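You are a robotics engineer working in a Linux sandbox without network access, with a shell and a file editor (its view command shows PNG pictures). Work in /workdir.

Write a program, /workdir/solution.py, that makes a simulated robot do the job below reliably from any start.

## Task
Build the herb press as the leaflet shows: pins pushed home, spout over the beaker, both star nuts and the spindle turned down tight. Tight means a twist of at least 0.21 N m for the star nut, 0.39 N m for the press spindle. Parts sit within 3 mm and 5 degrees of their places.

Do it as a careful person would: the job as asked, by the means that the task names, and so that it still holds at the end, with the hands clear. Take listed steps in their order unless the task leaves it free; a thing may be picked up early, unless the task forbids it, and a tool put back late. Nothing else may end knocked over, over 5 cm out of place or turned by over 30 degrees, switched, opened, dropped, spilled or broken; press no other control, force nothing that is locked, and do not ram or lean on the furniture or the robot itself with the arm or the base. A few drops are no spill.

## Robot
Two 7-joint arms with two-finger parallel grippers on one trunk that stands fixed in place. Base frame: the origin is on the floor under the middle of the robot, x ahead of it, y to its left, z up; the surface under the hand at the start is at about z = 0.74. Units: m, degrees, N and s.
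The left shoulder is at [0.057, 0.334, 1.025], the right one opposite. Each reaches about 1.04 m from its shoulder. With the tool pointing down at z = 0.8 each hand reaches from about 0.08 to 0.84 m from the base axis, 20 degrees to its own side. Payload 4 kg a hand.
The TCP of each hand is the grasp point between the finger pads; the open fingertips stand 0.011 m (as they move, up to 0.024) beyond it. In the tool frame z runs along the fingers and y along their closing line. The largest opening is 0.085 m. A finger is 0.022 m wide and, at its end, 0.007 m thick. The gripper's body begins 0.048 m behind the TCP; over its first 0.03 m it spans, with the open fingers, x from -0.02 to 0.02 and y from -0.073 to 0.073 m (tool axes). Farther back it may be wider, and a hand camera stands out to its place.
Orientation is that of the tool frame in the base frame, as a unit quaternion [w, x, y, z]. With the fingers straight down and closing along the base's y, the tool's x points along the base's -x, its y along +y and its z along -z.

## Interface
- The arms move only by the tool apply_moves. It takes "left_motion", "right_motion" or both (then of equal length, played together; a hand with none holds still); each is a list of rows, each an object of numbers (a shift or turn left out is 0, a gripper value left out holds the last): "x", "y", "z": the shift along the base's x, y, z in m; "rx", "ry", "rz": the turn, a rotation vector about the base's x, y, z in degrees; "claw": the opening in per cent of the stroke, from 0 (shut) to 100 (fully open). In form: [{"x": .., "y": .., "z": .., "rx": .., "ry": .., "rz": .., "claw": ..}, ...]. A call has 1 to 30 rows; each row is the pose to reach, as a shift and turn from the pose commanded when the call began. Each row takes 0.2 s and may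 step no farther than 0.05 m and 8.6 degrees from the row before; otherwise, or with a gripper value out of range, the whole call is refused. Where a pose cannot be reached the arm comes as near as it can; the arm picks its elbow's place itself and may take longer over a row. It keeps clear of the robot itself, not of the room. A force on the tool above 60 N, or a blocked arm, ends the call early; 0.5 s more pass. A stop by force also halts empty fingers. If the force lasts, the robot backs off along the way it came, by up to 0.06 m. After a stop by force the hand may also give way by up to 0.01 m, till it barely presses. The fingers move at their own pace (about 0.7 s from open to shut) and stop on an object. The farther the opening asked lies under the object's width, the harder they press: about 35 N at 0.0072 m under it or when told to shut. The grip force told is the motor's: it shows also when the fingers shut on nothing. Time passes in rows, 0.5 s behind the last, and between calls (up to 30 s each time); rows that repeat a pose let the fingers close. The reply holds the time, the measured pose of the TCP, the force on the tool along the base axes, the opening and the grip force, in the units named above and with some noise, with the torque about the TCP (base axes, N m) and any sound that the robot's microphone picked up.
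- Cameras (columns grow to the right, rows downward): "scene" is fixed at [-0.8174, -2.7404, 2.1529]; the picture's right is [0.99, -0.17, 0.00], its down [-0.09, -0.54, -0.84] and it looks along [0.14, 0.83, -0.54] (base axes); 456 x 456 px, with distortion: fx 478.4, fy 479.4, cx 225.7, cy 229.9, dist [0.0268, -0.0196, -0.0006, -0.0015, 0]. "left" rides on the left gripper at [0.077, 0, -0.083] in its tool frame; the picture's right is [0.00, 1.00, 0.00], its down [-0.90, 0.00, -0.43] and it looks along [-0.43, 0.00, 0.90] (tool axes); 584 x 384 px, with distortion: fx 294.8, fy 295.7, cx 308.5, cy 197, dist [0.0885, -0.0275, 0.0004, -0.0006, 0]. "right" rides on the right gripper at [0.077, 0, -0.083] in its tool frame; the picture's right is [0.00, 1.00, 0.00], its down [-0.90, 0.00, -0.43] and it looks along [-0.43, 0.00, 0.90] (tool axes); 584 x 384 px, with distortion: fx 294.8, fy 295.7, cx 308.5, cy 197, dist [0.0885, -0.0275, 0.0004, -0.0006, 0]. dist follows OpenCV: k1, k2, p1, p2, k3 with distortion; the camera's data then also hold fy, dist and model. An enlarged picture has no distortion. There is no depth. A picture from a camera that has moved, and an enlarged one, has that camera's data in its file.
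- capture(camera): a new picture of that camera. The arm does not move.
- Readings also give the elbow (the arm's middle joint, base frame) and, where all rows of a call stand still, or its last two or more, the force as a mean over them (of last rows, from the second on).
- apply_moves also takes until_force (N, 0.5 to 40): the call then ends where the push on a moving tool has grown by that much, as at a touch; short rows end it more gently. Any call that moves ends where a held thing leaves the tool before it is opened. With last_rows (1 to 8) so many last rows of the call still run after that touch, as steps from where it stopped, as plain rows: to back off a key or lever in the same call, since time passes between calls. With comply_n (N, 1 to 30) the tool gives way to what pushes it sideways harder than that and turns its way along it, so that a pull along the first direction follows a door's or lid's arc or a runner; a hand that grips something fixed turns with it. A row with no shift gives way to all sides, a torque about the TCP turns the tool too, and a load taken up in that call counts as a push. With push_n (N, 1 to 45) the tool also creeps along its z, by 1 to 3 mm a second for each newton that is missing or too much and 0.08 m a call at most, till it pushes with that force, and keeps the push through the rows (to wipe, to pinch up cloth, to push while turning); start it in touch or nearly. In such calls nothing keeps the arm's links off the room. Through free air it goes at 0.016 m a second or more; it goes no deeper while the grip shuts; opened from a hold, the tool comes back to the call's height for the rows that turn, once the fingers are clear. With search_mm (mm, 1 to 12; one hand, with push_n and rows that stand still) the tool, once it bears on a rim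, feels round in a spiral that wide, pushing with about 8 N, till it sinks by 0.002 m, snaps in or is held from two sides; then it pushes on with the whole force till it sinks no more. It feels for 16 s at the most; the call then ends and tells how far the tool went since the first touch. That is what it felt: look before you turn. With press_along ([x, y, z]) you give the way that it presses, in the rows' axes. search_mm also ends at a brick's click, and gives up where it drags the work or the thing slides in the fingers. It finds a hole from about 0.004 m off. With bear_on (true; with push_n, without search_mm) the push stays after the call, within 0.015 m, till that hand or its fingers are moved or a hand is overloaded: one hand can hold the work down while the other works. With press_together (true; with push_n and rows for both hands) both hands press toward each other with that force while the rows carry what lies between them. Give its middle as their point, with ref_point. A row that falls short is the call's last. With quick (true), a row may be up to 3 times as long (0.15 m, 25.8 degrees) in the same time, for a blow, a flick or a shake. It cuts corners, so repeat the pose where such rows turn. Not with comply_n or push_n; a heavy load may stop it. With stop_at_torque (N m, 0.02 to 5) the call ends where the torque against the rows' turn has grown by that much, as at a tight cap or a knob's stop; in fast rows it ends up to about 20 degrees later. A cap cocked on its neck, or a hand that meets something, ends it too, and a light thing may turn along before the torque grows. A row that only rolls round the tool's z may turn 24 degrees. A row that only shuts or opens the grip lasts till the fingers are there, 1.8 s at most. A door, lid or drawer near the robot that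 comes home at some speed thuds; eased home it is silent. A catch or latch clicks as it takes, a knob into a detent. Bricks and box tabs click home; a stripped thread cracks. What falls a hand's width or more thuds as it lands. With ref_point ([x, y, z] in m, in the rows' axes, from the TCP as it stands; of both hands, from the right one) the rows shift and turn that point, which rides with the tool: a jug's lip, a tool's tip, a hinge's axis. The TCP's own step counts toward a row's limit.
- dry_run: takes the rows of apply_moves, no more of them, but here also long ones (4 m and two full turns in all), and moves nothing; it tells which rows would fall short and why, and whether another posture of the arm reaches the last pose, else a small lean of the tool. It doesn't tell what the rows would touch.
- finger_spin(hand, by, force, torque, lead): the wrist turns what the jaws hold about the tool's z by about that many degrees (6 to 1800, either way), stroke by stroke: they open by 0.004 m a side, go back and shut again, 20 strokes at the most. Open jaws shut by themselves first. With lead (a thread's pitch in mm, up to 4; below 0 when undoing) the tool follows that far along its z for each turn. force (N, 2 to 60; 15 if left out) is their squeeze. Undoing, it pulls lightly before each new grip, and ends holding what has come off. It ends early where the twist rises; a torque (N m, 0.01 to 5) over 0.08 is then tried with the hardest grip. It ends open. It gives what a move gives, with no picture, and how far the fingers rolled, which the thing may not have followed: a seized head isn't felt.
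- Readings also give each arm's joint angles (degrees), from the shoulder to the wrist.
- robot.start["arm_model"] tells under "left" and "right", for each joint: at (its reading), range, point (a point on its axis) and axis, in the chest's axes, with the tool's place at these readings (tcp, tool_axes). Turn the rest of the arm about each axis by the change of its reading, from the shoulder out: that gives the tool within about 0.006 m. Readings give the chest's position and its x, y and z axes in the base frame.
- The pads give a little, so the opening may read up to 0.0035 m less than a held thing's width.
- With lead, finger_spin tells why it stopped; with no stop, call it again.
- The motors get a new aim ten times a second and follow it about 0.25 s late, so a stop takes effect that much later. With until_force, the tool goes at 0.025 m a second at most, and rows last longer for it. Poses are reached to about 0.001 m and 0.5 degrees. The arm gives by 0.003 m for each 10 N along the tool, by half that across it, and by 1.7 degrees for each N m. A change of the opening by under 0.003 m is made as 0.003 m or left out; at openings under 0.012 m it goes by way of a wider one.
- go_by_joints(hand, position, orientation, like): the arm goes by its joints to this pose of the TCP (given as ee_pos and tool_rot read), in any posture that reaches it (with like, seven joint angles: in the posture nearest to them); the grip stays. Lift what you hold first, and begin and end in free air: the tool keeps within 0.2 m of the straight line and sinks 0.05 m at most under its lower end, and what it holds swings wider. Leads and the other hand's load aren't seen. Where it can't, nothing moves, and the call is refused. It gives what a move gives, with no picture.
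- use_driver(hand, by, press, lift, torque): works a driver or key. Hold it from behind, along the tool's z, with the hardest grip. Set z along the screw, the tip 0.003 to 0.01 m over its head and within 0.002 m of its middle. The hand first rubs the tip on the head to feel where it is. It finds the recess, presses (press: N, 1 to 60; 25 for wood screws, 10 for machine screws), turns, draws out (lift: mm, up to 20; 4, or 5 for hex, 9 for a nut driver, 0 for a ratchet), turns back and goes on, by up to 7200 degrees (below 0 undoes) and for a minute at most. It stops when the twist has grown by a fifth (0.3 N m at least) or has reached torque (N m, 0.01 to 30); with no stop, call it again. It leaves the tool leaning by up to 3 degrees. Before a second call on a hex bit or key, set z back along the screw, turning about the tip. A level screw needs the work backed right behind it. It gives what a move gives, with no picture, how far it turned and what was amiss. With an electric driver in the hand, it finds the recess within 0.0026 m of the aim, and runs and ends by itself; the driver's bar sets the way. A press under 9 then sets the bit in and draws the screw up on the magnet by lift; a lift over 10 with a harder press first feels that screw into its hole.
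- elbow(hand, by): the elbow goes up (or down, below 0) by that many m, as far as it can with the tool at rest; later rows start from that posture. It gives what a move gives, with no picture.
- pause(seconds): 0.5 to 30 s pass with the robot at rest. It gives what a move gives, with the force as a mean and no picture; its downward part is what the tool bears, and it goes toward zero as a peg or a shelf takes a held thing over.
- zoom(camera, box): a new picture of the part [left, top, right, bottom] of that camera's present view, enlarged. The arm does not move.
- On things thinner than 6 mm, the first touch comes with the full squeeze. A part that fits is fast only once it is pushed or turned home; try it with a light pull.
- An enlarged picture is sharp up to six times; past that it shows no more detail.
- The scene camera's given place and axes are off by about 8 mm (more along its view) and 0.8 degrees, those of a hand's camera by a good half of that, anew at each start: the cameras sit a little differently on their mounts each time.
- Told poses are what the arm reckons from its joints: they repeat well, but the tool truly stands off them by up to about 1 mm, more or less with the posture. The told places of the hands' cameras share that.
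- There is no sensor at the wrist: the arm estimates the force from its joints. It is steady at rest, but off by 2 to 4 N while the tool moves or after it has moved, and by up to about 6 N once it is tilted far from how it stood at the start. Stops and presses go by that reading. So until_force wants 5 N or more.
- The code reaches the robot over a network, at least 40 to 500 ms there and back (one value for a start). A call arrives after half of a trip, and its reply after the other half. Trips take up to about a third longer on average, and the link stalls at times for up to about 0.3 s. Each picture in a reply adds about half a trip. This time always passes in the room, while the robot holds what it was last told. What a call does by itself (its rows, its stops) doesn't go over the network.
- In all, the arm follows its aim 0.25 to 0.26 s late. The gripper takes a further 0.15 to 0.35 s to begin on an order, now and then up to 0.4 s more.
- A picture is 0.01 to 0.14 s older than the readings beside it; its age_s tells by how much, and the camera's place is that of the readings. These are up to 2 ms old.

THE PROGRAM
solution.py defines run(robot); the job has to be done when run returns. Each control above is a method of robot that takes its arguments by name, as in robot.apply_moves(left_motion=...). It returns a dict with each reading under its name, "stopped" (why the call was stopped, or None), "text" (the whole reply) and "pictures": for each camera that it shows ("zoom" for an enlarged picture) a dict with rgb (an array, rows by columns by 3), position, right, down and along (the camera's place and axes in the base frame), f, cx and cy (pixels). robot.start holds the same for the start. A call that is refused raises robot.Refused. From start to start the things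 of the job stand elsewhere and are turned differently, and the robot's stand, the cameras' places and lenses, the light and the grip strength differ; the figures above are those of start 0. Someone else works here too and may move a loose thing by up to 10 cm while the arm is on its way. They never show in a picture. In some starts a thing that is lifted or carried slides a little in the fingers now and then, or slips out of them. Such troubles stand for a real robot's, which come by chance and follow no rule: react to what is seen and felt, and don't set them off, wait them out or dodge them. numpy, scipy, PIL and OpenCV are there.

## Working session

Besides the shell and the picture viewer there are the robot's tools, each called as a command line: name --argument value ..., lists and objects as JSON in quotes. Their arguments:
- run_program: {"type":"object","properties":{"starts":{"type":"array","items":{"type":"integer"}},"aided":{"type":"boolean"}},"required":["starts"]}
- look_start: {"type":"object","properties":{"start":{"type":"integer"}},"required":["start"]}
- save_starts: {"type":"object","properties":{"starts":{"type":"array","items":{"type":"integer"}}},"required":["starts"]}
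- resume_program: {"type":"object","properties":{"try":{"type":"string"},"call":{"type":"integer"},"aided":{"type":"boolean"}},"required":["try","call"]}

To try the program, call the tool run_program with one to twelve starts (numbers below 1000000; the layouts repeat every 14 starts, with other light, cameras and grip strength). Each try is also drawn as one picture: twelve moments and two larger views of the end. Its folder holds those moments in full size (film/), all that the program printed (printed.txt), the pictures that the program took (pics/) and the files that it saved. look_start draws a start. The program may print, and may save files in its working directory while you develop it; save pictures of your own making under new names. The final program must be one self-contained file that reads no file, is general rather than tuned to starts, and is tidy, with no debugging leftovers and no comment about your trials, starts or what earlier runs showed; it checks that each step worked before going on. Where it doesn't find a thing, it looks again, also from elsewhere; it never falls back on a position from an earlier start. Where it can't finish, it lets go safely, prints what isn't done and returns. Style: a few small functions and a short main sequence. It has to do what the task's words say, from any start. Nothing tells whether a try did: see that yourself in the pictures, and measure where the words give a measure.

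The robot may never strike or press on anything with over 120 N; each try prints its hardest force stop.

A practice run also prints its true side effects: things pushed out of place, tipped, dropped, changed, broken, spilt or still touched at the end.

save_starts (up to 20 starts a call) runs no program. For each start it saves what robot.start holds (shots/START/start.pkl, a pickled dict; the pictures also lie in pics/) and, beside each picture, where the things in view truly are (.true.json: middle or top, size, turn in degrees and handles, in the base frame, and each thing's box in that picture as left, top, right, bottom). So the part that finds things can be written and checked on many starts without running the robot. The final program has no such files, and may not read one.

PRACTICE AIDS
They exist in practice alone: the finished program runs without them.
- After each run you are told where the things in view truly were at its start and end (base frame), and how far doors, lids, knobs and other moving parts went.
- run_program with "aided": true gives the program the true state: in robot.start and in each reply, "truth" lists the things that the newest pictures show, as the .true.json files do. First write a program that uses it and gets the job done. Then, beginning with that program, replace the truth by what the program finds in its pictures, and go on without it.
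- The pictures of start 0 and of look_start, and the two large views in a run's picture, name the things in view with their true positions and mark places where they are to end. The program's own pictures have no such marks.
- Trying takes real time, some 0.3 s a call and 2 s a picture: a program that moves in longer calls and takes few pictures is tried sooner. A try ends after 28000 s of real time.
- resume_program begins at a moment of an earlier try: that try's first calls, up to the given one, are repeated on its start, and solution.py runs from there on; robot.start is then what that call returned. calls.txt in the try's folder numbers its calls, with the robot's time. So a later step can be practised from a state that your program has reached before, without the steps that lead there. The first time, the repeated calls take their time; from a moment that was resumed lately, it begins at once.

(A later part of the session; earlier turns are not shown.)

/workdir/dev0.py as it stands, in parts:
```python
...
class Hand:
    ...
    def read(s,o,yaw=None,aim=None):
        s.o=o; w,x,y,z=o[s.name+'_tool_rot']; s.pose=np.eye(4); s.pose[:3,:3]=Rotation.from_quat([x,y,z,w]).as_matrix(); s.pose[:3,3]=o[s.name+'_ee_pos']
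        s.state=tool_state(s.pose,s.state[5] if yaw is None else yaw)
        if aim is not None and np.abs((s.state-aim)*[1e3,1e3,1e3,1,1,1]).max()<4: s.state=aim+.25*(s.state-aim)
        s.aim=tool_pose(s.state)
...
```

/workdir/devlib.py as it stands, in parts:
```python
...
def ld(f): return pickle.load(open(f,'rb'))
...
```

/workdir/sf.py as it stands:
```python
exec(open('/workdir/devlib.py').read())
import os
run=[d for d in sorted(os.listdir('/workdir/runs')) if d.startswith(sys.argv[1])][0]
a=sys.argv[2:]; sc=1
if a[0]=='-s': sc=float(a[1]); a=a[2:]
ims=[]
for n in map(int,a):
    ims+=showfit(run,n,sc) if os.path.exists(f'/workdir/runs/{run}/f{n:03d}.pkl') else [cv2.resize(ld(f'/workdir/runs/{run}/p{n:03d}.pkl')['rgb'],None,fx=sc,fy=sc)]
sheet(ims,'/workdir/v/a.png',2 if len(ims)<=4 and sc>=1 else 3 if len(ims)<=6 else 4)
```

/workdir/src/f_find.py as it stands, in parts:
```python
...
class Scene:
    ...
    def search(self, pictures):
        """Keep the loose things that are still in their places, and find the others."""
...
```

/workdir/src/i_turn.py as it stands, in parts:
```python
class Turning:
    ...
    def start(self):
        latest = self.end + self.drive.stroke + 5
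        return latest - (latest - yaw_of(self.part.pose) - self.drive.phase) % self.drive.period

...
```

run_program --starts '[42,45,52,55]' --aided true

```text
start 42: the program ran to its end; ended at 1199 s after 750 calls; force stops 0; side effects: none; picture: runs/029_start42/film.png
truly, at the start (base frame, m): steel upright middle [0.653, 0.509, 0.838], turned -81.0 degrees; locking pin middle [0.478, -0.28, 0.757], turned -109.0 degrees; steel upright middle [0.662, 0.455, 0.838], turned -81.0 degrees; locking pin middle [0.46, -0.333, 0.757], turned -109.0 degrees; small beaker middle [0.415, -0.012, 0.765], turned 7.0 degrees; juice pan middle [0.591, -0.12, 0.756], turned -95.0 degrees; perforated basket middle [0.611, -0.25, 0.775], turned 106.0 degrees; pressure plate middle [0.438, -0.144, 0.756], turned -110.0 degrees; press crossbar middle [0.374, 0.134, 0.748], turned -102.0 degrees; star nut middle [0.599, 0.266, 0.75], turned -150.0 degrees; star nut middle [0.773, 0.265, 0.75], turned 130.0 degrees; press spindle middle [0.502, 0.419, 0.751], turned -108.0 degrees; pin cradle middle [0.464, -0.305, 0.749], turned -109.0 degrees; herb press base middle [0.565, 0.1, 0.774], turned -90.0 degrees; drilled rest middle [0.666, 0.425, 0.76], turned -81.0 degrees; leaflet middle [0.85, 0.012, 0.873], turned -86.0 degrees
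truly, at the end (base frame, m): steel upright middle [0.598, 0.021, 0.841], turned -90.0 degrees; steel upright middle [0.598, 0.181, 0.841], turned -90.0 degrees; locking pin middle [0.587, 0.021, 0.774], turned -90.0 degrees; small beaker middle [0.508, 0.1, 0.776], turned 38.0 degrees; juice pan middle [0.581, 0.101, 0.816], turned -90.0 degrees; perforated basket middle [0.598, 0.101, 0.846], turned 159.0 degrees; pressure plate middle [0.598, 0.102, 0.882], turned 159.0 degrees; press crossbar middle [0.599, 0.101, 0.912], turned -90.0 degrees; star nut middle [0.599, 0.266, 0.75], turned -150.0 degrees; star nut middle [0.773, 0.265, 0.75], turned 130.0 degrees; press spindle middle [0.409, 0.34, 0.751], turned 132.0 degrees; pin cradle middle [0.464, -0.305, 0.749], turned -109.0 degrees; drilled rest middle [0.666, 0.425, 0.76], turned -81.0 degrees; herb press base middle [0.566, 0.1, 0.774], turned -90.0 degrees; leaflet middle [0.85, 0.012, 0.873], turned -86.0 degrees
it lies 
Trouble: no hand can take the nut as it lies.
[c548 t814 p112] found 2s base(598,100) leaflet(851,11) rest(666,424) cradle(463,-305) spindle(374,310) nut(598,266) nut(598,266)
[c548 t814 p112] RELOCATED nut [598.9  266.14] -> [598.9  266.14] cpu 13
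[c548 t814 p112] FAILED in plan : no hand can take the nut as it lies 
[c548 t814 p112] FAILED in mount : no hand can take the nut as it lies 
Trouble: no hand can take the nut as it lies.
[c586 t882 p120] found 3s base(597,100) leaflet(850,12) rest(665,425) cradle(463,-305) spindle(374,310) nut(598,266) nut(598,266)
[c586 t882 p120] RELOCATED nut [598.38 266.12] -> [598.38 266.12] cpu 14
[c586 t882 p120] FAILED in plan : no hand can take the nut as it lies 
[c586 t882 p120] FAILED in mount : no hand can take the nut as it lies 
Trouble: no hand can take the nut as it lies.
[c622 t949 p128] found 2s base(598,100) leaflet(851,12) rest(666,424) cradle(463,-305) spindle(375,309) nut(598,266) nut(598,266)
[c622 t949 p128] RELOCATED nut [598.71 266.29] -> [598.71 266.29] cpu 12
[c622 t949 p128] FAILED in plan : no hand can take the nut as it lies 
[c622 t949 p128] FAILED in mount : no hand can take the nut as it lies 
Trouble: no hand can take the nut as it lies.
[c662 t1022 p136] found 3s base(597,100) leaflet(850,12) rest(665,425) cradle(463,-305) spindle(374,310) nut(598,266) nut(598,266)
[c662 t1022 p136] RELOCATED nut [598.59 266.35] -> [598.59 266.35] cpu 13
[c662 t1022 p136] FAILED in plan : no hand can take the nut as it lies 
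[c662 t1022 p136] FAILED in mount : no hand can take the nut as it lies 
Trouble: no hand can take the nut as it lies.
[c700 t1092 p144] found 3s base(597,100) leaflet(850,12) rest(666,425) cradle(463,-305) spindle(375,310) nut(598,266) nut(598,266)
[c700 t1092 p144] RELOCATED nut [598.46 266.09] -> [598.46 266.09] cpu 12
[c700 t1092 p144] FAILED in plan : no hand can take the nut as it lies 
[c700 t1092 p144] FAILED in mount : no hand can take the nut as it lies 
Trouble: no hand can take the nut as it lies.
[c739 t1161 p152] found 3s base(597,100) leaflet(851,11) rest(666,424) cradle(463,-305) spindle(374,310) nut(598,266) nut(598,266)
[c739 t1161 p152] RELOCATED nut [598.43 266.13] -> [598.43 266.13] cpu 14
[c739 t1161 p152] FAILED in plan : no hand can take the nut as it lies 
[c739 t1161 p152] FAILED in mount : no hand can take the nut as it lies 
Trouble: no hand can take the nut as it lies.
Not done: nut, nut, spindle
[c750 t1199 p152] END elbows [0.166, 0.5749] cpu 230

start 45: the program ran to its end; ended at 1589 s after 763 calls; force stops 0; side effects: none; picture: runs/029_start45/film.png
truly, at the start (base frame, m): steel upright middle [0.78, 0.339, 0.838], turned -108.0 degrees; locking pin middle [0.595, -0.398, 0.757], turned -104.0 degrees; steel upright middle [0.763, 0.287, 0.838], turned -108.0 degrees; locking pin middle [0.582, -0.452, 0.757], turned -104.0 degrees; small beaker middle [0.521, -0.138, 0.765], turned 174.0 degrees; juice pan middle [0.769, -0.257, 0.756], turned 100.0 degrees; perforated basket middle [0.745, -0.457, 0.775], turned 59.0 degrees; pressure plate middle [0.597, -0.24, 0.756], turned 86.0 degrees; press crossbar middle [0.495, 0.121, 0.748], turned -116.0 degrees; star nut middle [0.497, -0.047,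 0.75], turned 135.0 degrees; star nut middle [0.54, 0.267, 0.75], turned -80.0 degrees; press spindle middle [0.804, 0.007, 0.751], turned 84.0 degrees; pin cradle middle [0.583, -0.425, 0.749], turned -103.0 degrees
truly, at the end (base frame, m): steel upright middle [0.698, -0.13, 0.841], turned -90.0 degrees; steel upright middle [0.698, 0.03, 0.841], turned -90.0 degrees; locking pin middle [0.687, -0.13, 0.774], turned -90.0 degrees; small beaker middle [0.609, -0.049, 0.776], turned 147.0 degrees; juice pan middle [0.682, -0.049, 0.816], turned -90.0 degrees; perforated basket middle [0.699, -0.049, 0.846], turned 109.0 degrees; pressure plate middle [0.699, -0.049, 0.882], turned 21.0 degrees; press crossbar middle [0.699, -0.049, 0.912], turned -90.0 degrees; star nut middle [0.497, -0.047, 0.75], turned 135.0 degrees; star nut middle [0.54, 0.267, 0.75], turned -80.0 degrees; press spindle middle [0.804, 0.007, 0.751], turned 84.0 degrees; pin cradle middle [0.583, -0.422, 0.749], turned -102.0 degrees; drilled rest middle [0.754, 0.258, 0.76], turned -108.0 degrees; herb press base middle [0.666, -0.05, 0.774], turned -90.0 degrees
hand can take the nut as it lies.
[c563 t1083 p114] found 25s base(697,-49) leaflet(973,-41) rest(753,258) cradle(582,-423) nut(496,-46) nut(496,-46) spindle(756,15)
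[c563 t1083 p114] RELOCATED nut [496.3  -46.39] -> [496.3  -46.39] cpu 11
[c563 t1083 p114] FAILED in plan : no hand can take the nut as it lies 
[c563 t1083 p114] FAILED in mount : no hand can take the nut as it lies 
Trouble: no hand can take the nut as it lies.
[c601 t1176 p122] found 24s base(697,-49) leaflet(972,-41) rest(753,258) cradle(582,-423) nut(496,-46) nut(496,-46) spindle(959,-129)
[c601 t1176 p122] RELOCATED nut [496.04 -46.71] -> [496.04 -46.71] cpu 11
[c601 t1176 p122] FAILED in plan : no hand can take the nut as it lies 
[c601 t1176 p122] FAILED in mount : no hand can take the nut as it lies 
Trouble: no hand can take the nut as it lies.
[c637 t1265 p130] found 7s base(697,-50) leaflet(972,-41) rest(753,257) cradle(582,-422) nut(496,-46) nut(496,-46) spindle(759,13)
[c637 t1265 p130] RELOCATED nut [496.63 -46.58] -> [496.63 -46.58] cpu 11
[c637 t1265 p130] FAILED in plan : no hand can take the nut as it lies 
[c637 t1265 p130] FAILED in mount : no hand can take the nut as it lies 
Trouble: no hand can take the nut as it lies.
[c677 t1356 p138] found 23s base(697,-49) leaflet(972,-41) rest(753,258) cradle(582,-423) nut(496,-46) nut(496,-46) spindle(758,11)
[c677 t1356 p138] RELOCATED nut [496.13 -46.48] -> [496.13 -46.48] cpu 10
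[c677 t1356 p138] FAILED in plan : no hand can take the nut as it lies 
[c677 t1356 p138] FAILED in mount : no hand can take the nut as it lies 
Trouble: no hand can take the nut as it lies.
[c715 t1451 p146] found 25s base(697,-49) leaflet(972,-41) rest(753,258) cradle(582,-423) nut(496,-46) nut(496,-46) spindle(960,-124)
[c715 t1451 p146] RELOCATED nut [496.21 -46.72] -> [496.21 -46.72] cpu 11
[c715 t1451 p146] FAILED in plan : no hand can take the nut as it lies 
[c715 t1451 p146] FAILED in mount : no hand can take the nut as it lies 
Trouble: no hand can take the nut as it lies.
[c753 t1545 p154] found 7s base(697,-50) leaflet(972,-41) rest(753,258) cradle(581,-423) nut(496,-46) nut(496,-46) spindle(759,16)
[c753 t1545 p154] RELOCATED nut [496.12 -46.57] -> [496.12 -46.57] cpu 13
[c753 t1545 p154] FAILED in plan : no hand can take the nut as it lies 
[c753 t1545 p154] FAILED in mount : no hand can take the nut as it lies 
Trouble: no hand can take the nut as it lies.
Not done: nut, nut, spindle
[c763 t1589 p154] END elbows [0.1021, 0.5449] cpu 347

start 52: the program ran to its end; ended at 1481 s after 846 calls; force stops 0; side effects: none; picture: runs/029_start52/film.png
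truly, at the start (base frame, m): steel upright middle [0.755, 0.394, 0.838], turned -99.0 degrees; locking pin middle [0.53, -0.341, 0.757], turned -65.0 degrees; steel upright middle [0.746, 0.34, 0.838], turned -99.0 degrees; locking pin middle [0.554, -0.392, 0.757], turned -65.0 degrees; small beaker middle [0.646, -0.31, 0.765], turned 28.0 degrees; juice pan middle [0.804, -0.19, 0.756], turned 93.0 degrees; perforated basket middle [0.664, -0.408, 0.775], turned 25.0 degrees; pressure plate middle [0.64, -0.2, 0.756], turned -47.0 degrees; press crossbar middle [0.512, 0.033, 0.748], turned 100.0 degrees; star nut middle [0.501, 0.25, 0.75], turned 59.0 degrees; star nut middle [0.561, 0.187, 0.75], turned 149.0 degrees; press spindle middle [0.846, 0.393, 0.751], turned 174.0 degrees; herb press base middle [0.666, 0.0, 0.774], turned -90.0 degrees; drilled rest middle [0.742, 0.31, 0.76], turned -99.0 degrees; pin cradle middle [0.537, -0.37, 0.749], turned -64.0 degrees
truly, at the end (base frame, m): steel upright middle [0.698, -0.08, 0.841], turned -90.0 degrees; locking pin middle [0.687, -0.08, 0.774], turned -90.0 degrees; steel upright middle [0.698, 0.08, 0.841], turned -90.0 degrees; locking pin middle [0.687, 0.081, 0.774], turned -90.0 degrees; small beaker middle [0.608, 0.0, 0.776], turned -44.0 degrees; juice pan middle [0.682, 0.0, 0.816], turned -90.0 degrees; perforated basket middle [0.699, 0.001, 0.846], turned 106.0 degrees; pressure plate middle [0.699, 0.002, 0.882], turned 23.0 degrees; press crossbar middle [0.699, 0.001, 0.912], turned 90.0 degrees; star nut middle [0.501, 0.25, 0.75], turned 59.0 degrees; star nut middle [0.561, 0.187, 0.75], turned 149.0 degrees; press spindle middle [0.507, 0.421, 0.751], turned 25.0 degrees;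 pin cradle middle [0.537, -0.369, 0.749], turned -64.0 degrees; drilled rest middle [0.741, 0.31, 0.76], turned -99.0 degrees; herb press base middle [0.666, 0.0, 0.774], turned -90.0 degrees
s 
Trouble: no hand can take the nut as it lies.
[c644 t1088 p126] found 3s base(697,1) leaflet(1002,-57) rest(741,310) cradle(537,-368) nut(560,187) nut(560,187) spindle(488,463)
[c644 t1088 p126] RELOCATED nut [560.46 187.46] -> [560.46 187.46] cpu 10
[c644 t1088 p126] FAILED in plan : no hand can take the nut as it lies 
[c644 t1088 p126] FAILED in mount : no hand can take the nut as it lies 
Trouble: no hand can take the nut as it lies.
[c682 t1160 p134] found 3s base(697,1) leaflet(1002,-57) rest(741,311) cradle(537,-368) nut(560,187) nut(560,187) spindle(488,462)
[c682 t1160 p134] RELOCATED nut [560.59 187.61] -> [560.59 187.61] cpu 10
[c682 t1160 p134] FAILED in plan : no hand can take the nut as it lies 
[c682 t1160 p134] FAILED in mount : no hand can take the nut as it lies 
Trouble: no hand can take the nut as it lies.
[c718 t1225 p142] found 6s base(697,1) leaflet(1003,-58) rest(741,310) cradle(538,-369) nut(560,187) nut(560,187) spindle(487,462)
[c718 t1225 p142] RELOCATED nut [560.32 187.2 ] -> [560.32 187.2 ] cpu 10
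[c718 t1225 p142] FAILED in plan : no hand can take the nut as it lies 
[c718 t1225 p142] FAILED in mount : no hand can take the nut as it lies 
Trouble: no hand can take the nut as it lies.
[c758 t1302 p150] found 3s base(698,1) leaflet(1002,-57) rest(741,311) cradle(538,-369) nut(560,187) nut(560,187) spindle(487,462)
[c758 t1302 p150] RELOCATED nut [560.79 187.33] -> [560.79 187.33] cpu 10
[c758 t1302 p150] FAILED in plan : no hand can take the nut as it lies 
[c758 t1302 p150] FAILED in mount : no hand can take the nut as it lies 
Trouble: no hand can take the nut as it lies.
[c796 t1374 p158] found 3s base(697,0) leaflet(1001,-58) rest(741,310) cradle(538,-369) nut(560,187) nut(560,187) spindle(487,462)
[c796 t1374 p158] RELOCATED nut [560.64 187.4 ] -> [560.64 187.4 ] cpu 10
[c796 t1374 p158] FAILED in plan : no hand can take the nut as it lies 
[c796 t1374 p158] FAILED in mount : no hand can take the nut as it lies 
Trouble: no hand can take the nut as it lies.
[c835 t1446 p166] found 3s base(697,0) leaflet(1002,-57) rest(741,310) cradle(537,-368) nut(560,186) nut(560,186) spindle(487,462)
[c835 t1446 p166] RELOCATED nut [560.6 186.9] -> [560.6 186.9] cpu 9
[c835 t1446 p166] FAILED in plan : no hand can take the nut as it lies 
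[c835 t1446 p166] FAILED in mount : no hand can take the nut as it lies 
Trouble: no hand can take the nut as it lies.
Not done: nut, nut, spindle
[c846 t1480 p166] END elbows [0.1621, 0.56] cpu 392

start 55: the program ran to its end; ended at 969 s after 524 calls; force stops 0; side effects: none; picture: runs/029_start55/film.png
truly, at the start (base frame, m): steel upright middle [0.738, 0.415, 0.838], turned -90.0 degrees; locking pin middle [0.572, -0.27, 0.757], turned -88.0 degrees; steel upright middle [0.738, 0.36, 0.838], turned -90.0 degrees; locking pin middle [0.574, -0.326, 0.757], turned -88.0 degrees; small beaker middle [0.483, -0.287, 0.765], turned 28.0 degrees; juice pan middle [0.71, -0.202, 0.756], turned -153.0 degrees; perforated basket middle [0.72, -0.361, 0.775], turned 69.0 degrees; pressure plate middle [0.483, 0.02, 0.756], turned 138.0 degrees; press crossbar middle [0.83, 0.307, 0.748], turned -92.0 degrees; star nut middle [0.472, 0.295, 0.75], turned -59.0 degrees; star nut middle [0.629, 0.348, 0.75], turned -123.0 degrees; press spindle middle [0.546, 0.465, 0.751], turned 88.0 degrees; pin cradle middle [0.568, -0.3, 0.749], turned -87.0 degrees; drilled rest middle [0.738, 0.33, 0.76], turned -90.0 degrees; herb press base middle [0.666, 0.05, 0.774], turned -90.0 degrees
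truly, at the end (base frame, m): steel upright middle [0.708, 0.42, 0.786], turned -86.0 degrees; locking pin middle [0.572, -0.27, 0.757], turned -88.0 degrees; steel upright middle [0.698, 0.13, 0.841], turned -89.0 degrees; small beaker middle [0.483, -0.287, 0.765], turned 28.0 degrees; juice pan middle [0.71, -0.202, 0.756], turned -153.0 degrees; perforated basket middle [0.72, -0.361, 0.775], turned 69.0 degrees; pressure plate middle [0.483, 0.02, 0.756], turned 138.0 degrees; press crossbar middle [0.803, 0.306, 0.748], turned -86.0 degrees; star nut middle [0.472, 0.295, 0.75], turned -59.0 degrees; star nut middle [0.629, 0.348, 0.75], turned -123.0 degrees; press spindle middle [0.546, 0.465, 0.751], turned 88.0 degrees; pin cradle middle [0.568, -0.3, 0.749], turned -87.0 degrees; drilled rest middle [0.737, 0.33, 0.76], turned -90.0 degrees; herb press base middle [0.666, 0.05, 0.774], turned -90.0 degrees
o hand can take the upright as it lies.
[c354 t615 p64] found 32s base(697,49) leaflet(965,-37) rest(737,330) cradle(567,-299) pan(717,-216) basket(720,-361) plate(482,20) pin(565,-270) pin(566,-270) beaker(483,-286) nut(471,295) nut(471,295) crossbar(802,305) upright(869,-10) spindle(501,473)
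[c354 t615 p64] RELOCATED upright [869.04 -10.6 ] -> [869.04 -10.6 ] cpu 4
[c354 t615 p64] FAILED in plan : no hand can take the upright as it lies 
[c354 t615 p64] FAILED in mount : no hand can take the upright as it lies 
Trouble: no hand can take the upright as it lies.
[c394 t698 p72] found 31s base(698,49) leaflet(964,-38) rest(736,330) cradle(567,-300) pan(717,-217) basket(720,-362) plate(482,19) pin(565,-271) pin(565,-271) beaker(483,-287) nut(471,295) nut(471,295) crossbar(802,305) upright(854,-219) spindle(500,472)
[c394 t698 p72] RELOCATED upright [ 854.06 -219.04] -> [ 854.06 -219.04] cpu 3
[c394 t698 p72] FAILED in plan : no hand can take the upright as it lies 
[c394 t698 p72] FAILED in mount : no hand can take the upright as it lies 
Trouble: no hand can take the upright as it lies.
[c432 t778 p80] found 19s base(697,49) leaflet(963,-37) rest(736,330) cradle(567,-299) pan(717,-216) basket(720,-361) plate(482,20) pin(565,-271) pin(565,-271) beaker(483,-287) nut(471,295) nut(471,295) crossbar(802,306) upright(566,134) spindle(500,471)
[c432 t778 p80] PLAN upright right w 12 [566.02 134.74] [  45.   -2. -269.] [ 45.   0. -90.] cost 19.1 cpu 0.3
[c445 t818 p81]  confirm 0.50 [-0.6  0.  -0.5 -0.  -0.   5.9] w24.4
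[c448 t822 p82] FAILED in confirm : the upright is not where it was {'upright': 0.26}
[c448 t822 p82] FAILED in mount : the upright is not where it was 
Trouble: the upright is not where it was.
[c495 t892 p90] found 27s base(697,49) leaflet(964,-38) rest(736,330) cradle(567,-300) pan(717,-216) basket(720,-362) plate(482,20) pin(565,-271) pin(565,-271) beaker(483,-287) nut(471,295) nut(471,295) crossbar(802,306) upright(432,-52) spindle(944,-118)
[c506 t937 p91]  confirm 0.62 [-1.2 -1.1  2.2  3.8  0.  -3.3] w24.0
[c509 t942 p92]  confirm 0.61 [ 1.6 -0.1  0.7 -0.  -0.2 -2.8] w24.0
[c511 t946 p92] FAILED in relocate : the fingers missed the upright 
[c511 t946 p92] FAILED in plan : the fingers missed the upright 
[c511 t946 p92] FAILED in mount : the fingers missed the upright 
Trouble: the fingers missed the upright.
Not done: upright, pin, pin, beaker, pan, basket, plate, crossbar, nut, nut, spindle
[c524 t968 p92] END elbows [0.166, 0.517] cpu 283
```

```bash
cd /workdir; for s in 42 45 52; do echo == $s; grep -E "found|RELOC|SLIP|Trouble|search|insert False|JOINTS|SOUND" runs/029_start$s/printed.txt | head -9 | cut -c1-250; done; echo == 55; head -60 runs/029_start55/printed.txt | cut -c1-220
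```

```text
== 42
[c109 t157 p15] found 28s base(597,100) leaflet(850,11) rest(666,425) cradle(463,-305) pan(607,-120) basket(611,-250) crossbar(374,134) upright(661,454) upright(653,508) spindle(546,409) plate(436,-143) pin(471,-278) pin(454,-330) beaker(415,-12) nut
[c109 t157 p15] RELOCATED nut [598.45 266.34] -> [598.45 266.34] cpu 11
[c141 t235 p19] RELOCATED spindle [546.25 409.77] -> [374.83 310.15] cpu 8
[c502 t735 p104] RELOCATED nut [598.45 266.34] -> [598.45 266.34] cpu 11
Trouble: no hand can take the nut as it lies.
[c548 t814 p112] found 2s base(598,100) leaflet(851,11) rest(666,424) cradle(463,-305) spindle(374,310) nut(598,266) nut(598,266)
[c548 t814 p112] RELOCATED nut [598.9  266.14] -> [598.9  266.14] cpu 13
Trouble: no hand can take the nut as it lies.
[c586 t882 p120] found 3s base(597,100) leaflet(850,12) rest(665,425) cradle(463,-305) spindle(374,310) nut(598,266) nut(598,266)
== 45
[c104 t188 p15] found 43s base(697,-50) leaflet(972,-41) rest(753,258) cradle(582,-425) pan(751,-260) basket(744,-458) crossbar(494,121) upright(763,286) upright(779,338) spindle(959,-124) plate(596,-240) pin(588,-397) pin(575,-452) beaker(520,-137) 
[c135 t278 p19] RELOCATED pan [ 751.81 -260.54] -> [ 702.33 -304.85] cpu 23
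[c135 t278 p19] RELOCATED nut [496.4  -46.56] -> [496.4  -46.56] cpu 8
[c135 t278 p19] RELOCATED spindle [ 959.71 -124.68] -> [ 959.71 -124.68] cpu 6
[c173 t379 p26] search ["left joints allow a turn about the tool's z of: [220.0, -150.0]", 'the left tool went since the first touch: [0.0022, -0.0001, -0.0006]']
[c173 t379 p26]  insert False [ 3.3 -0.5  4.6  0.  -0.2 -0.3] F [-0.7  2.4  6.3]
[c515 t984 p106] RELOCATED nut [496.4  -46.56] -> [496.4  -46.56] cpu 9
Trouble: no hand can take the nut as it lies.
[c563 t1083 p114] found 25s base(697,-49) leaflet(973,-41) rest(753,258) cradle(582,-423) nut(496,-46) nut(496,-46) spindle(756,15)
== 52
[c108 t168 p15] found 113s base(698,1) leaflet(1002,-57) rest(741,311) cradle(538,-369) pan(787,-190) basket(665,-407) crossbar(511,33) upright(753,393) upright(745,339) spindle(840,348) plate(639,-199) pin(525,-343) pin(549,-394) beaker(646,-309) nu
Trouble: the pan is not where it was.
[c166 t288 p25] found 50s base(697,1) leaflet(1002,-57) rest(741,311) cradle(537,-369) basket(665,-407) crossbar(511,33) upright(753,393) upright(745,339) plate(639,-199) pin(524,-343) pin(549,-394) beaker(646,-309) nut(560,187) nut(560,187) pan(775,
[c199 t374 p29] RELOCATED pan [ 775.42 -244.36] -> [ 499.75 -165.72] cpu 22
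[c199 t374 p29] RELOCATED nut [560.63 187.38] -> [560.63 187.38] cpu 7
[c237 t463 p33] RELOCATED spindle [839.76 348.45] -> [490.55 464.  ] cpu 9
[c600 t1010 p118] RELOCATED nut [560.63 187.38] -> [560.63 187.38] cpu 9
Trouble: no hand can take the nut as it lies.
[c644 t1088 p126] found 3s base(697,1) leaflet(1002,-57) rest(741,310) cradle(537,-368) nut(560,187) nut(560,187) spindle(488,463)
== 55
[c102 t145 p15] mounts [array([ 74.49,  -0.54, -87.4 , -19.87, -19.54,  88.44]), array([ 76.32,   2.83, -90.12, -20.15, -19.77,  88.2 ])] dict_values([np.float64(0.8907786952281832)])
[c102 t145 p15] found 38s base(697,49) leaflet(963,-37) rest(737,330) cradle(567,-300) pan(717,-216) basket(720,-361) crossbar(829,307) upright(737,359) upright(737,415) spindle(944,-121) plate(481,20) pin(565,-271) pin(
[c113 t192 p16]  confirm 0.82 [ 0.1 -1.5  0.   0.   0.   0.1] w46.4
[c116 t196 p17]  confirm 0.87 [-0.1 -0.1  0.   0.   0.  -0. ] w46.4
[c120 t203 p18]  confirm 0.89 [-0.3 -0.8  0.   0.   0.  -0.1] w34.8
[c122 t208 p18] stop {} stopped in row 10 (left hand): the held thing left the tool; the commanded pose is now the measured one
[c122 t208 p18] SLIP crossbar at [793. 305. 891.] from [829. 305. 740.] w 0.0 t since lift 6
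[c122 t208 p18] FAILED in relocate : the crossbar has slipped out of the fingers 
Trouble: the crossbar has slipped out of the fingers.
[c167 t271 p26] found 19s base(697,49) leaflet(964,-38) rest(738,330) cradle(567,-300) pan(717,-216) basket(720,-362) upright(738,360) upright(738,414) plate(482,20) pin(565,-271) pin(565,-271) beaker(482,-287) nut(471,2
[c167 t271 p26] RELOCATED crossbar [802.74 306.34] -> [802.74 306.34] cpu 3
[c167 t271 p26] RELOCATED nut [471.92 295.78] -> [471.92 295.78] cpu 7
[c167 t271 p26] PLAN upright left w 8 [738.09 360.2 ] [  0. -12. 181.] [ -0. -12. 180.] cost 6.3 cpu 0.6
[c178 t317 p27]  confirm 0.76 [-0.   0.   0.   0.   0.   0.1] w19.6
[c181 t321 p28]  confirm 0.79 [-0.6 -0.1  0.   0.   0.  -1.8] w19.6
[c185 t326 p29]  confirm 0.90 [-0.4  0.2  0.   0.   0.  -3.5] w7.6
[c193 t336 p31]  observe 0.88 base 0.89 [ 0.7 -0.6  0.4 -0.2 -0.4  1.4] base [697.59  49.8 ] -0.09
[c198 t340 p33]  observe 0.88 base 0.87 [ 0.1 -0.3  1.9 -0.1  0.1  1.1] base [697.57  50.25] 0.12
[c201 t348 p33]  insert True [ 0.9 -0.6  2.5 -0.  -0.1  0. ] F [-0.3 -0.3 -2.3]
[c208 t355 p35]  observe 0.90 base 0.88 [-0.4  1.  -1.1  0.3  0.1  0.4] base [697.64  50.07] 0.03
[c208 t355 p35] SEATED upright [ 0.3  0.6  1.6  0.2 -0.1  0.5] cpu 2
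[c208 t355 p35] PLAN upright left w 20 [738.27 414.72] [ -1. -12. 177.] [ -0. -12. 180.] cost 6.0 cpu 0.2
[c213 t361 p36]  confirm 0.79 [-0.4  0.6  0.   0.   0.   2.6] w32.0
[c216 t365 p37]  confirm 0.88 [-0.4 -0.2  0.   0.   0.   0. ] w32.0
[c220 t371 p38]  confirm 0.84 [-0.9  0.8  0.   0.   0.  -1. ] w20.0
[c229 t384 p40] FAILED in observe : the upright or the press is not where it should be {'base': 0.85, 'upright': 0.31}
[c229 t384 p40] FAILED in mount : the upright or the press is not where it should be 
Trouble: the upright or the press is not where it should be.
[c280 t462 p48] found 28s base(697,49) leaflet(964,-38) rest(736,330) cradle(567,-300) pan(718,-217) basket(720,-362) plate(482,20) pin(565,-271) pin(565,-271) beaker(483,-287) nut(471,295) nut(471,295) crossbar(802,306)
[c280 t462 p48] RELOCATED upright [866.9  -52.57] -> [866.9  -52.57] cpu 3
[c280 t462 p48] FAILED in plan : no hand can take the upright as it lies 
[c280 t462 p48] FAILED in mount : no hand can take the upright as it lies 
Trouble: no hand can take the upright as it lies.
[c318 t545 p56] found 22s base(697,49) leaflet(963,-38) rest(736,330) cradle(567,-300) pan(717,-216) basket(720,-361) plate(482,20) pin(565,-271) pin(565,-271) beaker(482,-287) nut(471,295) nut(471,295) crossbar(802,306)
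[c318 t545 p56] RELOCATED upright [570.06 126.01] -> [570.06 126.01] cpu 1
[c318 t545 p56] FAILED in plan : no hand can take the upright as it lies 
[c318 t545 p56] FAILED in mount : no hand can take the upright as it lies 
Trouble: no hand can take the upright as it lies.
[c354 t615 p64] found 32s base(697,49) leaflet(965,-37) rest(737,330) cradle(567,-299) pan(717,-216) basket(720,-361) plate(482,20) pin(565,-270) pin(566,-270) beaker(483,-286) nut(471,295) nut(471,295) crossbar(802,305)
[c354 t615 p64] RELOCATED upright [869.04 -10.6 ] -> [869.04 -10.6 ] cpu 4
[c354 t615 p64] FAILED in plan : no hand can take the upright as it lies 
[c354 t615 p64] FAILED in mount : no hand can take the upright as it lies 
Trouble: no hand can take the upright as it lies.
[c394 t698 p72] found 31s base(698,49) leaflet(964,-38) rest(736,330) cradle(567,-300) pan(717,-217) basket(720,-362) plate(482,19) pin(565,-271) pin(565,-271) beaker(483,-287) nut(471,295) nut(471,295) crossbar(802,305)
[c394 t698 p72] RELOCATED upright [ 854.06 -219.04] -> [ 854.06 -219.04] cpu 3
[c394 t698 p72] FAILED in plan : no hand can take the upright as it lies 
[c394 t698 p72] FAILED in mount : no hand can take the upright as it lies 
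Trouble: no hand can take the upright as it lies.
[c432 t778 p80] found 19s base(697,49) leaflet(963,-37) rest(736,330) cradle(567,-299) pan(717,-216) basket(720,-361) plate(482,20) pin(565,-271) pin(565,-271) beaker(483,-287) nut(471,295) nut(471,295) crossbar(802,306)
[c432 t778 p80] PLAN upright right w 12 [566.02 134.74] [  45.   -2. -269.] [ 45.   0. -90.] cost 19.1 cpu 0.3
[c445 t818 p81]  confirm 0.50 [-0.6  0.  -0.5 -0.  -0.   5.9] w24.4
[c448 t822 p82] FAILED in confirm : the upright is not where it was {'upright': 0.26}
[c448 t822 p82] FAILED in mount : the upright is not where it was 
Trouble: the upright is not where it was.
[c495 t892 p90] found 27s base(697,49) leaflet(964,-38) rest(736,330) cradle(567,-300) pan(717,-216) basket(720,-362) plate(482,20) pin(565,-271) pin(565,-271) beaker(483,-287) nut(471,295) nut(471,295) crossbar(802,306)
[c506 t937 p91]  confirm 0.62 [-1.2 -1.1  2.2  3.8  0.  -3.3] w24.0
[c509 t942 p92]  confirm 0.61 [ 1.6 -0.1  0.7 -0.  -0.2 -2.8] w24.0
[c511 t946 p92] FAILED in relocate : the fingers missed the upright 
[c511 t946 p92] FAILED in plan : the fingers missed the upright 
[c511 t946 p92] FAILED in mount : the fingers missed the upright 
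```

```bash
cd /workdir && python3 sf.py 029_start55 38 39 43 && sed -n 218,240p runs/029_start55/calls.txt | tr '\n' ';'; python3 - <<'E'
exec(open('/workdir/devlib.py').read())
for n in (29,30,32,34,36,38,39,40,41,42,43):
    d=ld(f'/workdir/runs/029_start55/p{n:03d}.pkl')
    print(n,d['hand'],d['tool'][:3,3],d['width'],[(t['centre'],t['yaw'],t.get('tilt')) for t in d['truth'] if 'upright' in t['name']])
E
```

```text
218 370.1 s apply_moves;219 371.1 s pause;220 371.2 s zoom;221 373.7 s apply_moves;222 375.6 s apply_moves;223 378.0 s apply_moves;224 380.3 s apply_moves;225 382.2 s apply_moves;226 383.3 s pause;227 383.4 s zoom;228 384.5 s pause;229 384.6 s zoom;230 386.9 s apply_moves;231 389.1 s apply_moves;232 391.3 s apply_moves;233 393.1 s apply_moves;234 397.6 s apply_moves;235 399.2 s apply_moves;236 400.8 s apply_moves;237 402.6 s apply_moves;238 403.4 s apply_moves;239 406.1 s apply_moves;240 408.0 s go_by_joints;29 left [0.7339 0.36   0.933 ] 0.0076 [([0.738, 0.415, 0.838], -90.0, 0), ([0.738, 0.36, 0.838], -90.0, 0)]
30 left [0.6949 0.1291 0.9931] 0.0076 [([0.738, 0.415, 0.838], -90.0, 0), ([0.699, 0.129, 0.898], -86.0, 0)]
32 left [0.6937 0.1292 0.9806] 0.0076 [([0.738, 0.415, 0.838], -90.0, 0), ([0.698, 0.129, 0.886], -87.0, 0)]
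34 left [0.6793 0.1306 1.0042] 0.02 [([0.738, 0.415, 0.838], -90.0, 0), ([0.698, 0.13, 0.841], -89.0, 0)]
36 left [0.7215 0.4158 0.9561] 0.032 [([0.738, 0.415, 0.838], -90.0, 0), ([0.698, 0.13, 0.841], -89.0, 0)]
38 left [0.7353 0.4157 0.8873] 0.02 [([0.738, 0.415, 0.838], -90.0, 0), ([0.698, 0.13, 0.841], -89.0, 0)]
39 left [ 0.6964 -0.0296  0.9477] 0.02 [([0.687, -0.028, 0.865], -89.0, 9), ([0.698, 0.13, 0.841], -89.0, 0)]
40 right [ 0.5979 -0.233   1.0355] 0.0852 [([0.687, -0.028, 0.865], -89.0, 9), ([0.698, 0.13, 0.841], -89.0, 0)]
41 left [0.4491 0.1195 1.0994] 0.0852 [([0.708, 0.42, 0.786], -86.0, 90), ([0.698, 0.13, 0.841], -89.0, 0)]
42 left [0.6601 0.1193 1.0994] 0.0852 [([0.708, 0.42, 0.786], -86.0, 90), ([0.698, 0.13, 0.841], -89.0, 0)]
43 left [0.6602 0.4408 1.0998] 0.0852 [([0.708, 0.42, 0.786], -86.0, 90), ([0.698, 0.13, 0.841], -89.0, 0)]
```

View /workdir/v/a.png

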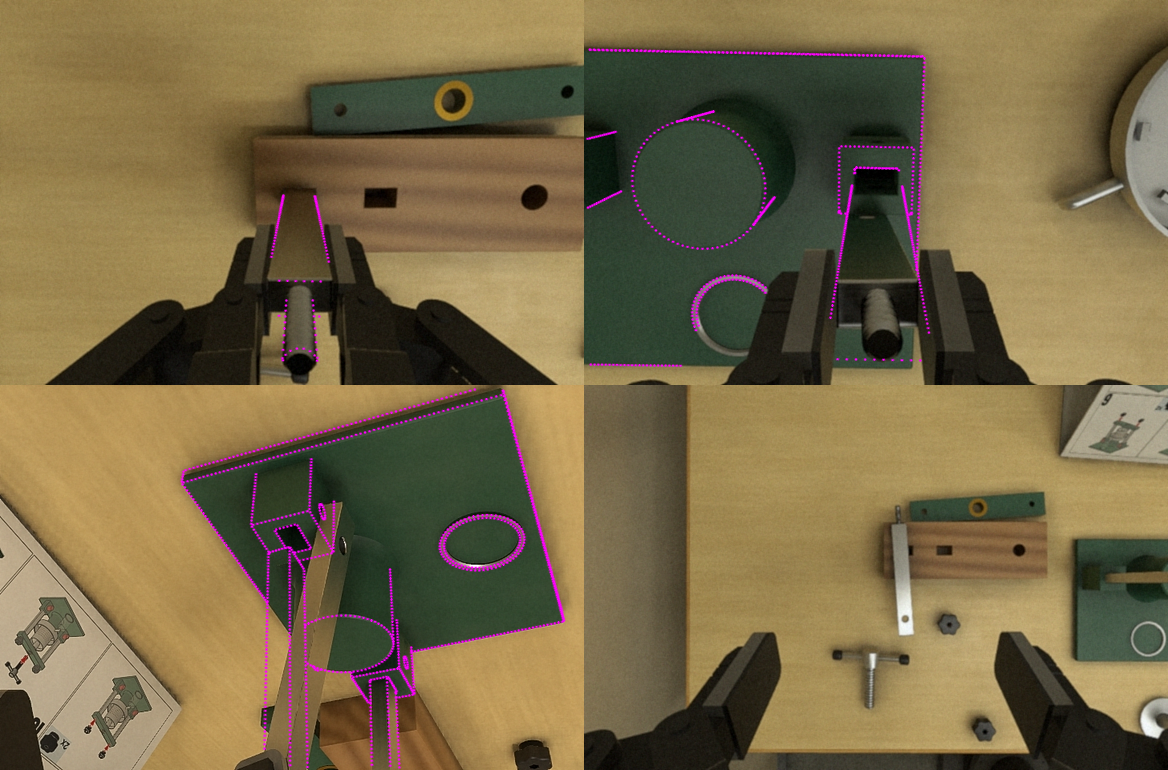

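```bash
cd /workdir && python3 - <<'E'
import re,glob,numpy as np
for f in sorted(glob.glob('runs/02[49]*/printed.txt')):
    for l in open(f):
        m=re.search(r'observe (\S+) base \S+ \[(.*?)\]',l)
        if 'PLAN' in l: k=l.split()[4]
        if m:
            v=np.array(m.group(2).split(),float)
            if np.linalg.norm(v[:3])>2.5 or np.linalg.norm(v[3:5])>3 or float(m.group(1))<.6: print(f[5:17],k,l[:100].rstrip())
        if 'insert False' in l: print(f[5:17],k,l[:100].rstrip())
E
grep -A14 "PLAN upright" runs/029_start45/printed.txt | head -16 | cut -c1-170; grep -B3 -A3 "pan is not" runs/029_start52/printed.txt | cut -c1-150
```

```text
024_start0/p upright [c87 t197 p22]  observe 0.87 base 0.91 [ 0.2  2.3  2.8  1.  -0.1 -0.2] base [596.99  99.58] -0.15
024_start0/p crossbar [c391 t783 p96]  observe 0.90 base 0.97 [-0.2  0.8 -3.2 -0.2 -0.2  0. ] base [597.5   99.82] -0.18
024_start1/p pin [c203 t368 p49]  insert False [ 0.3 -0.8 29.   0.3  1.2 -0.1] F [-1.2 -1.2 -1.2]
024_start1/p pin [c216 t384 p53]  insert False [ 0.5  0.2 28.2  0.1  1.8  0.3] F [-0.8 -0.8 -1.1]
024_start1/p pin [c229 t399 p57]  insert False [ 0.2 -0.1 28.8 -0.2  1.2  0.5] F [-0.5 -1.1 -1.7]
024_start1/p pin [c242 t415 p61]  insert False [ 0.1  0.3 27.7 -0.1  1.1  0.8] F [-1.7 -0.7  0.1]
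024_start1/p pin [c314 t530 p76]  insert False [ 0.   0.1 28.3 -0.2  1.1  1.1] F [-1.7 -0.7 -0.6]
024_start1/p pin [c327 t550 p80]  insert False [-0.1 -0.6 19.3  0.2  1.9  0.3] F [-0.4  0.6 -0.4]
024_start1/p pin [c340 t567 p84]  insert False [ 0.7  0.  24.8 -0.1  2.1  1.4] F [ 0.8  1.  -1.5]
024_start1/p pin [c353 t585 p88]  insert False [-0.6 -0.6 22.   0.6  0.4  0. ] F [-0.3  0.4 -0.8]
024_start1/p pin [c425 t706 p103]  insert False [ 1.4  0.8 26.6 -0.8  2.9  1.5] F [-0.1 -0.2 -0.1]
024_start1/p nut [c644 t1060 p159]  observe 0.65 base 0.94 [ 1.5  0.9  1.2  2.2 -3.5 -0.1] base [597.78  99.65] -0.04
024_start1/p nut [c864 t1477 p176]  observe 0.77 base 0.84 [-2.3  1.   0.2 -0.6  0.7 -0.2] base [597.73 100.08] -0.2
024_start1/p spindle [c1057 t1868 p185]  observe 0.52 base 0.01 [ 1.  -0.1  1.9 -0.7 -1.2 -0.7] base [596.96  99.69] -0.0
024_start1/p spindle [c1062 t1872 p187]  observe 0.56 base 0.00 [ 0.2 -0.1  1.  -0.1  0.1 -0.1] base [597.48  99.64] -0.0
024_start3/p upright [c95 t178 p24]  observe 0.91 base 0.89 [-0.4  0.9 -3.1  0.1 -0.2 -0.5] base [697.75 -50.16] -0.03
024_start3/p crossbar [c418 t709 p103]  observe 0.95 base 0.97 [-0.  -0.2 -5.   2.4  0.2  0.2] base [698.04 -50.31] -0.02
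024_start3/p nut [c689 t1304 p125]  observe 0.73 base 0.92 [ 0.4 -0.7  2.7  0.1  0.1  0.2] base [697.81 -49.98] 0.06
024_start5/p beaker [c227 t434 p56]  observe 0.59 base 0.78 [-1.7  1.3 -2.7  1.3  1.3 -0. ] base [598.44 -49.22] -0.06
024_start5/p plate [c391 t722 p99]  observe 0.84 base 0.89 [ 1.   1.3 -2.6  1.6 -1.1 -0. ] base [597.45 -49.18] -0.05
024_start5/p nut [c680 t1296 p130]  observe 0.58 base 0.89 [ 0.1 -0.3  3.2 -0.3 -0.7  0.1] base [597.87 -48.44] 0.04
029_start42/ upright [c163 t266 p24]  observe 0.88 base 0.92 [ 0.1  1.8 -1.9 -1.  -0.1 -0.7] base [597.57 100.24] -0.04
029_start42/ upright [c168 t270 p26]  observe 0.84 base 0.91 [ 0.2 -1.  -4.6 -0.3 -0.1 -0.3] base [597.96  99.68] 0.04
029_start42/ basket [c403 t601 p82]  observe 0.89 base 0.88 [ 2.6 -0.5  0.8 -0.7 -2.   0.2] base [598.13 100.49] 0.14
029_start45/ upright [c173 t379 p26]  insert False [ 3.3 -0.5  4.6  0.  -0.2 -0.3] F [-0.7  2.4  6.3]
029_start45/ upright [c178 t386 p28]  observe 0.89 base 0.87 [ 0.3 -0.5 -2.7 -0.2 -0.4  0. ] base [697.62 -49.7 ] 0.01
029_start45/ basket [c416 t809 p84]  observe 0.87 base 0.88 [ 3.2  1.8  0.8  1.3 -2.6 -0. ] base [697.74 -49.84] 0.19
[c135 t278 p19] PLAN upright left w 8 [763.03 286.15] [ -4. -11. 163.] [ -0. -12. 180.] cost 7.4 cpu 0.5
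[c149 t321 p20]  confirm 0.78 [ 0.2  0.5  0.   0.   0.  -0.6] w20.1
[c152 t326 p21]  confirm 0.84 [-0.  -0.2  0.   0.   0.  -0.4] w20.1
[c156 t333 p22]  confirm 0.75 [-0.2 -0.2  0.   0.   0.   2.5] w7.6
[c164 t347 p24]  observe 0.90 base 0.90 [-0.3 -0.   1.2 -0.  -0.4 -1.2] base [697.63 -50.25] 0.02
[c169 t353 p26]  observe 0.90 base 0.88 [-0.3 -0.2  0.8  0.1  0.1 -0.6] base [698.32 -49.81] 0.04
[c173 t379 p26] search ["left joints allow a turn about the tool's z of: [220.0, -150.0]", 'the left tool went since the first touch: [0.0022, -0.0001, -0.0006]']
[c173 t379 p26]  insert False [ 3.3 -0.5  4.6  0.  -0.2 -0.3] F [-0.7  2.4  6.3]
[c178 t386 p28]  observe 0.89 base 0.87 [ 0.3 -0.5 -2.7 -0.2 -0.4  0. ] base [697.62 -49.7 ] 0.01
[c183 t392 p30]  observe 0.88 base 0.88 [ 0.4  0.1 -0.5 -0.1  0.1  0. ] base [697.92 -49.96] 0.02
[c188 t397 p32]  observe 0.88 base 0.87 [-0.2 -0.1 -1.8 -0.1 -0.1 -0.1] base [697.47 -49.86] 0.05
[c191 t406 p32]  insert True [ 0.7  0.2 -0.6  0.1 -0.1 -0.2] F [0.5 2.  5. ]
[c198 t416 p34]  observe 0.90 base 0.88 [ 0.2  0.3 -0.2  0.1 -0.1 -0. ] base [697.8  -50.29] 0.06
[c198 t416 p34] SEATED upright [ 0.6  0.9 -0.4  0.1 -0.2 -0.2] cpu 3
[c198 t416 p34] PLAN upright left w 20 [779.98 338.64] [ -8. -24. 162.] [  0. -25. 180.] cost 7.8 cpu 0.2
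[c204 t427 p35]  confirm 0.87 [ 0.3  0.3  0.   0.   0.  -0.6] w31.9
[c108 t168 p15] mounts [array([ 81.96,  -2.65, -90.06, -20.21, -19.6 ,  88.27]), array([ 78.42,   3.5 , -85.14, -20.  , -19.66,  88.41])] dict_values(
[c108 t168 p15] found 113s base(698,1) leaflet(1002,-57) rest(741,311) cradle(538,-369) pan(787,-190) basket(665,-407) crossbar(511,33) upright(753,39
[c121 t219 p16]  confirm 0.78 [-0.2  0.7  0.   0.   0.   0.1] w16.0
[c124 t225 p17] FAILED in confirm : the pan is not where it was {'pan': 0.09}
[c124 t225 p17] FAILED in relocate : the pan is not where it was 
Trouble: the pan is not where it was.
[c166 t288 p25] found 50s base(697,1) leaflet(1002,-57) rest(741,311) cradle(537,-369) basket(665,-407) crossbar(511,33) upright(753,393) upright(745,
[c179 t339 p26]  confirm 0.77 [-0.3  0.4  0.   0.   0.  -0. ] w15.6
[c182 t343 p27]  confirm 0.76 [ 0.1  0.2  0.   0.   0.  -0. ] w15.6
```

```bash
cd /workdir && cat t/bare.py; cat > solution.py <<'E'
def run(robot):
    r = robot.capture(camera="left")
    print(r["time"], r["left_ee_pos"], r["left_gripper_width"], r["left_force"], r["left_finger_force"])
    print([(t["centre"], t.get("tilt")) for t in r["truth"] if "upright" in t["name"]])
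E
```

```text
class Bare(Arm):
    def __init__(self, robot, name, side):
        self.robot, self.name, self.side, self.load = robot, name, side, None
        self.shoulder, self.middle = np.array([0.06, 0.33 * side, 1.025]), 0.0
        self.note(robot.start); self.state = self.state_for(self.pose); self.zero = self.pose
    def rep(self, tag):
        print('%-12s t%.1f' % (tag, _S['t']), ((self.pose[:3, 3] - self.zero[:3, 3]) * 1000).round(1), turn_of(self.pose @ inverse(self.zero)).round(1), 'F', self.force, 'M', self.moment, 'w%.1f' % self.opening)
```

resume_program --try "029_start55" --call 223 --aided true

```text
start 55: the program crashed; ended at 378 s after 1 calls; force stops 0; side effects: press upright0 is still touched; picture: runs/030_start55/film.png
truly, at the start (base frame, m): steel upright middle [0.738, 0.415, 0.838], turned -90.0 degrees; locking pin middle [0.572, -0.27, 0.757], turned -88.0 degrees; steel upright middle [0.738, 0.36, 0.838], turned -90.0 degrees; locking pin middle [0.574, -0.326, 0.757], turned -88.0 degrees; small beaker middle [0.483, -0.287, 0.765], turned 28.0 degrees; juice pan middle [0.71, -0.202, 0.756], turned -153.0 degrees; perforated basket middle [0.72, -0.361, 0.775], turned 69.0 degrees; pressure plate middle [0.483, 0.02, 0.756], turned 138.0 degrees; press crossbar middle [0.83, 0.307, 0.748], turned -92.0 degrees; star nut middle [0.472, 0.295, 0.75], turned -59.0 degrees; star nut middle [0.629, 0.348, 0.75], turned -123.0 degrees; press spindle middle [0.546, 0.465, 0.751], turned 88.0 degrees; pin cradle middle [0.568, -0.3, 0.749], turned -87.0 degrees; drilled rest middle [0.738, 0.33, 0.76], turned -90.0 degrees; herb press base middle [0.666, 0.05, 0.774], turned -90.0 degrees
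truly, at the end (base frame, m): steel upright middle [0.678, 0.193, 0.872], turned -90.0 degrees; steel upright middle [0.698, 0.13, 0.841], turned -89.0 degrees; small beaker middle [0.483, -0.287, 0.765], turned 28.0 degrees; juice pan middle [0.71, -0.202, 0.756], turned -153.0 degrees; perforated basket middle [0.72, -0.361, 0.775], turned 69.0 degrees; pressure plate middle [0.483, 0.02, 0.756], turned 138.0 degrees; press crossbar middle [0.803, 0.306, 0.748], turned -86.0 degrees; star nut middle [0.472, 0.295, 0.75], turned -59.0 degrees; star nut middle [0.629, 0.348, 0.75], turned -123.0 degrees; press spindle middle [0.546, 0.465, 0.751], turned 88.0 degrees; herb press base middle [0.666, 0.05, 0.774], turned -90.0 degrees; drilled rest middle [0.737, 0.33, 0.76], turned -89.0 degrees; pin cradle middle [0.568, -0.3, 0.749], turned -87.0 degrees; leaflet middle [0.966, -0.038, 0.873], turned -94.0 degrees
Traceback (most recent call last):
  File "solution.py", line 3, in run
    print(r["time"], r["left_ee_pos"], r["left_gripper_width"], r["left_force"], r["left_finger_force"])
          ~^^^^^^^^
KeyError: 'time'
```

```bash
cd /workdir && cat > solution.py <<'E'
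def show(robot):
    r = robot.pause(seconds=0.5)
    c = robot.capture(camera="left")
    print(r["time"], r["left_ee_pos"], r["left_gripper_width"], r["left_force"], r["left_finger_force"], [(t["centre"], t.get("tilt")) for t in c["truth"] if "upright" in t["name"]][0])
def run(robot):
    print(robot.start["left_ee_pos"], robot.start["left_force"])
    show(robot)
    robot.apply_moves(left_motion=[{"z": 0.012 * k} for k in range(1, 4)]); show(robot)
    for y in (0.1, -0.1, 0.1, -0.1):
        robot.apply_moves(left_motion=[{"y": y * k / 4} for k in range(1, 5)]); show(robot)
    robot.pause(seconds=10); show(robot)
E
```

```text
(no output)
```

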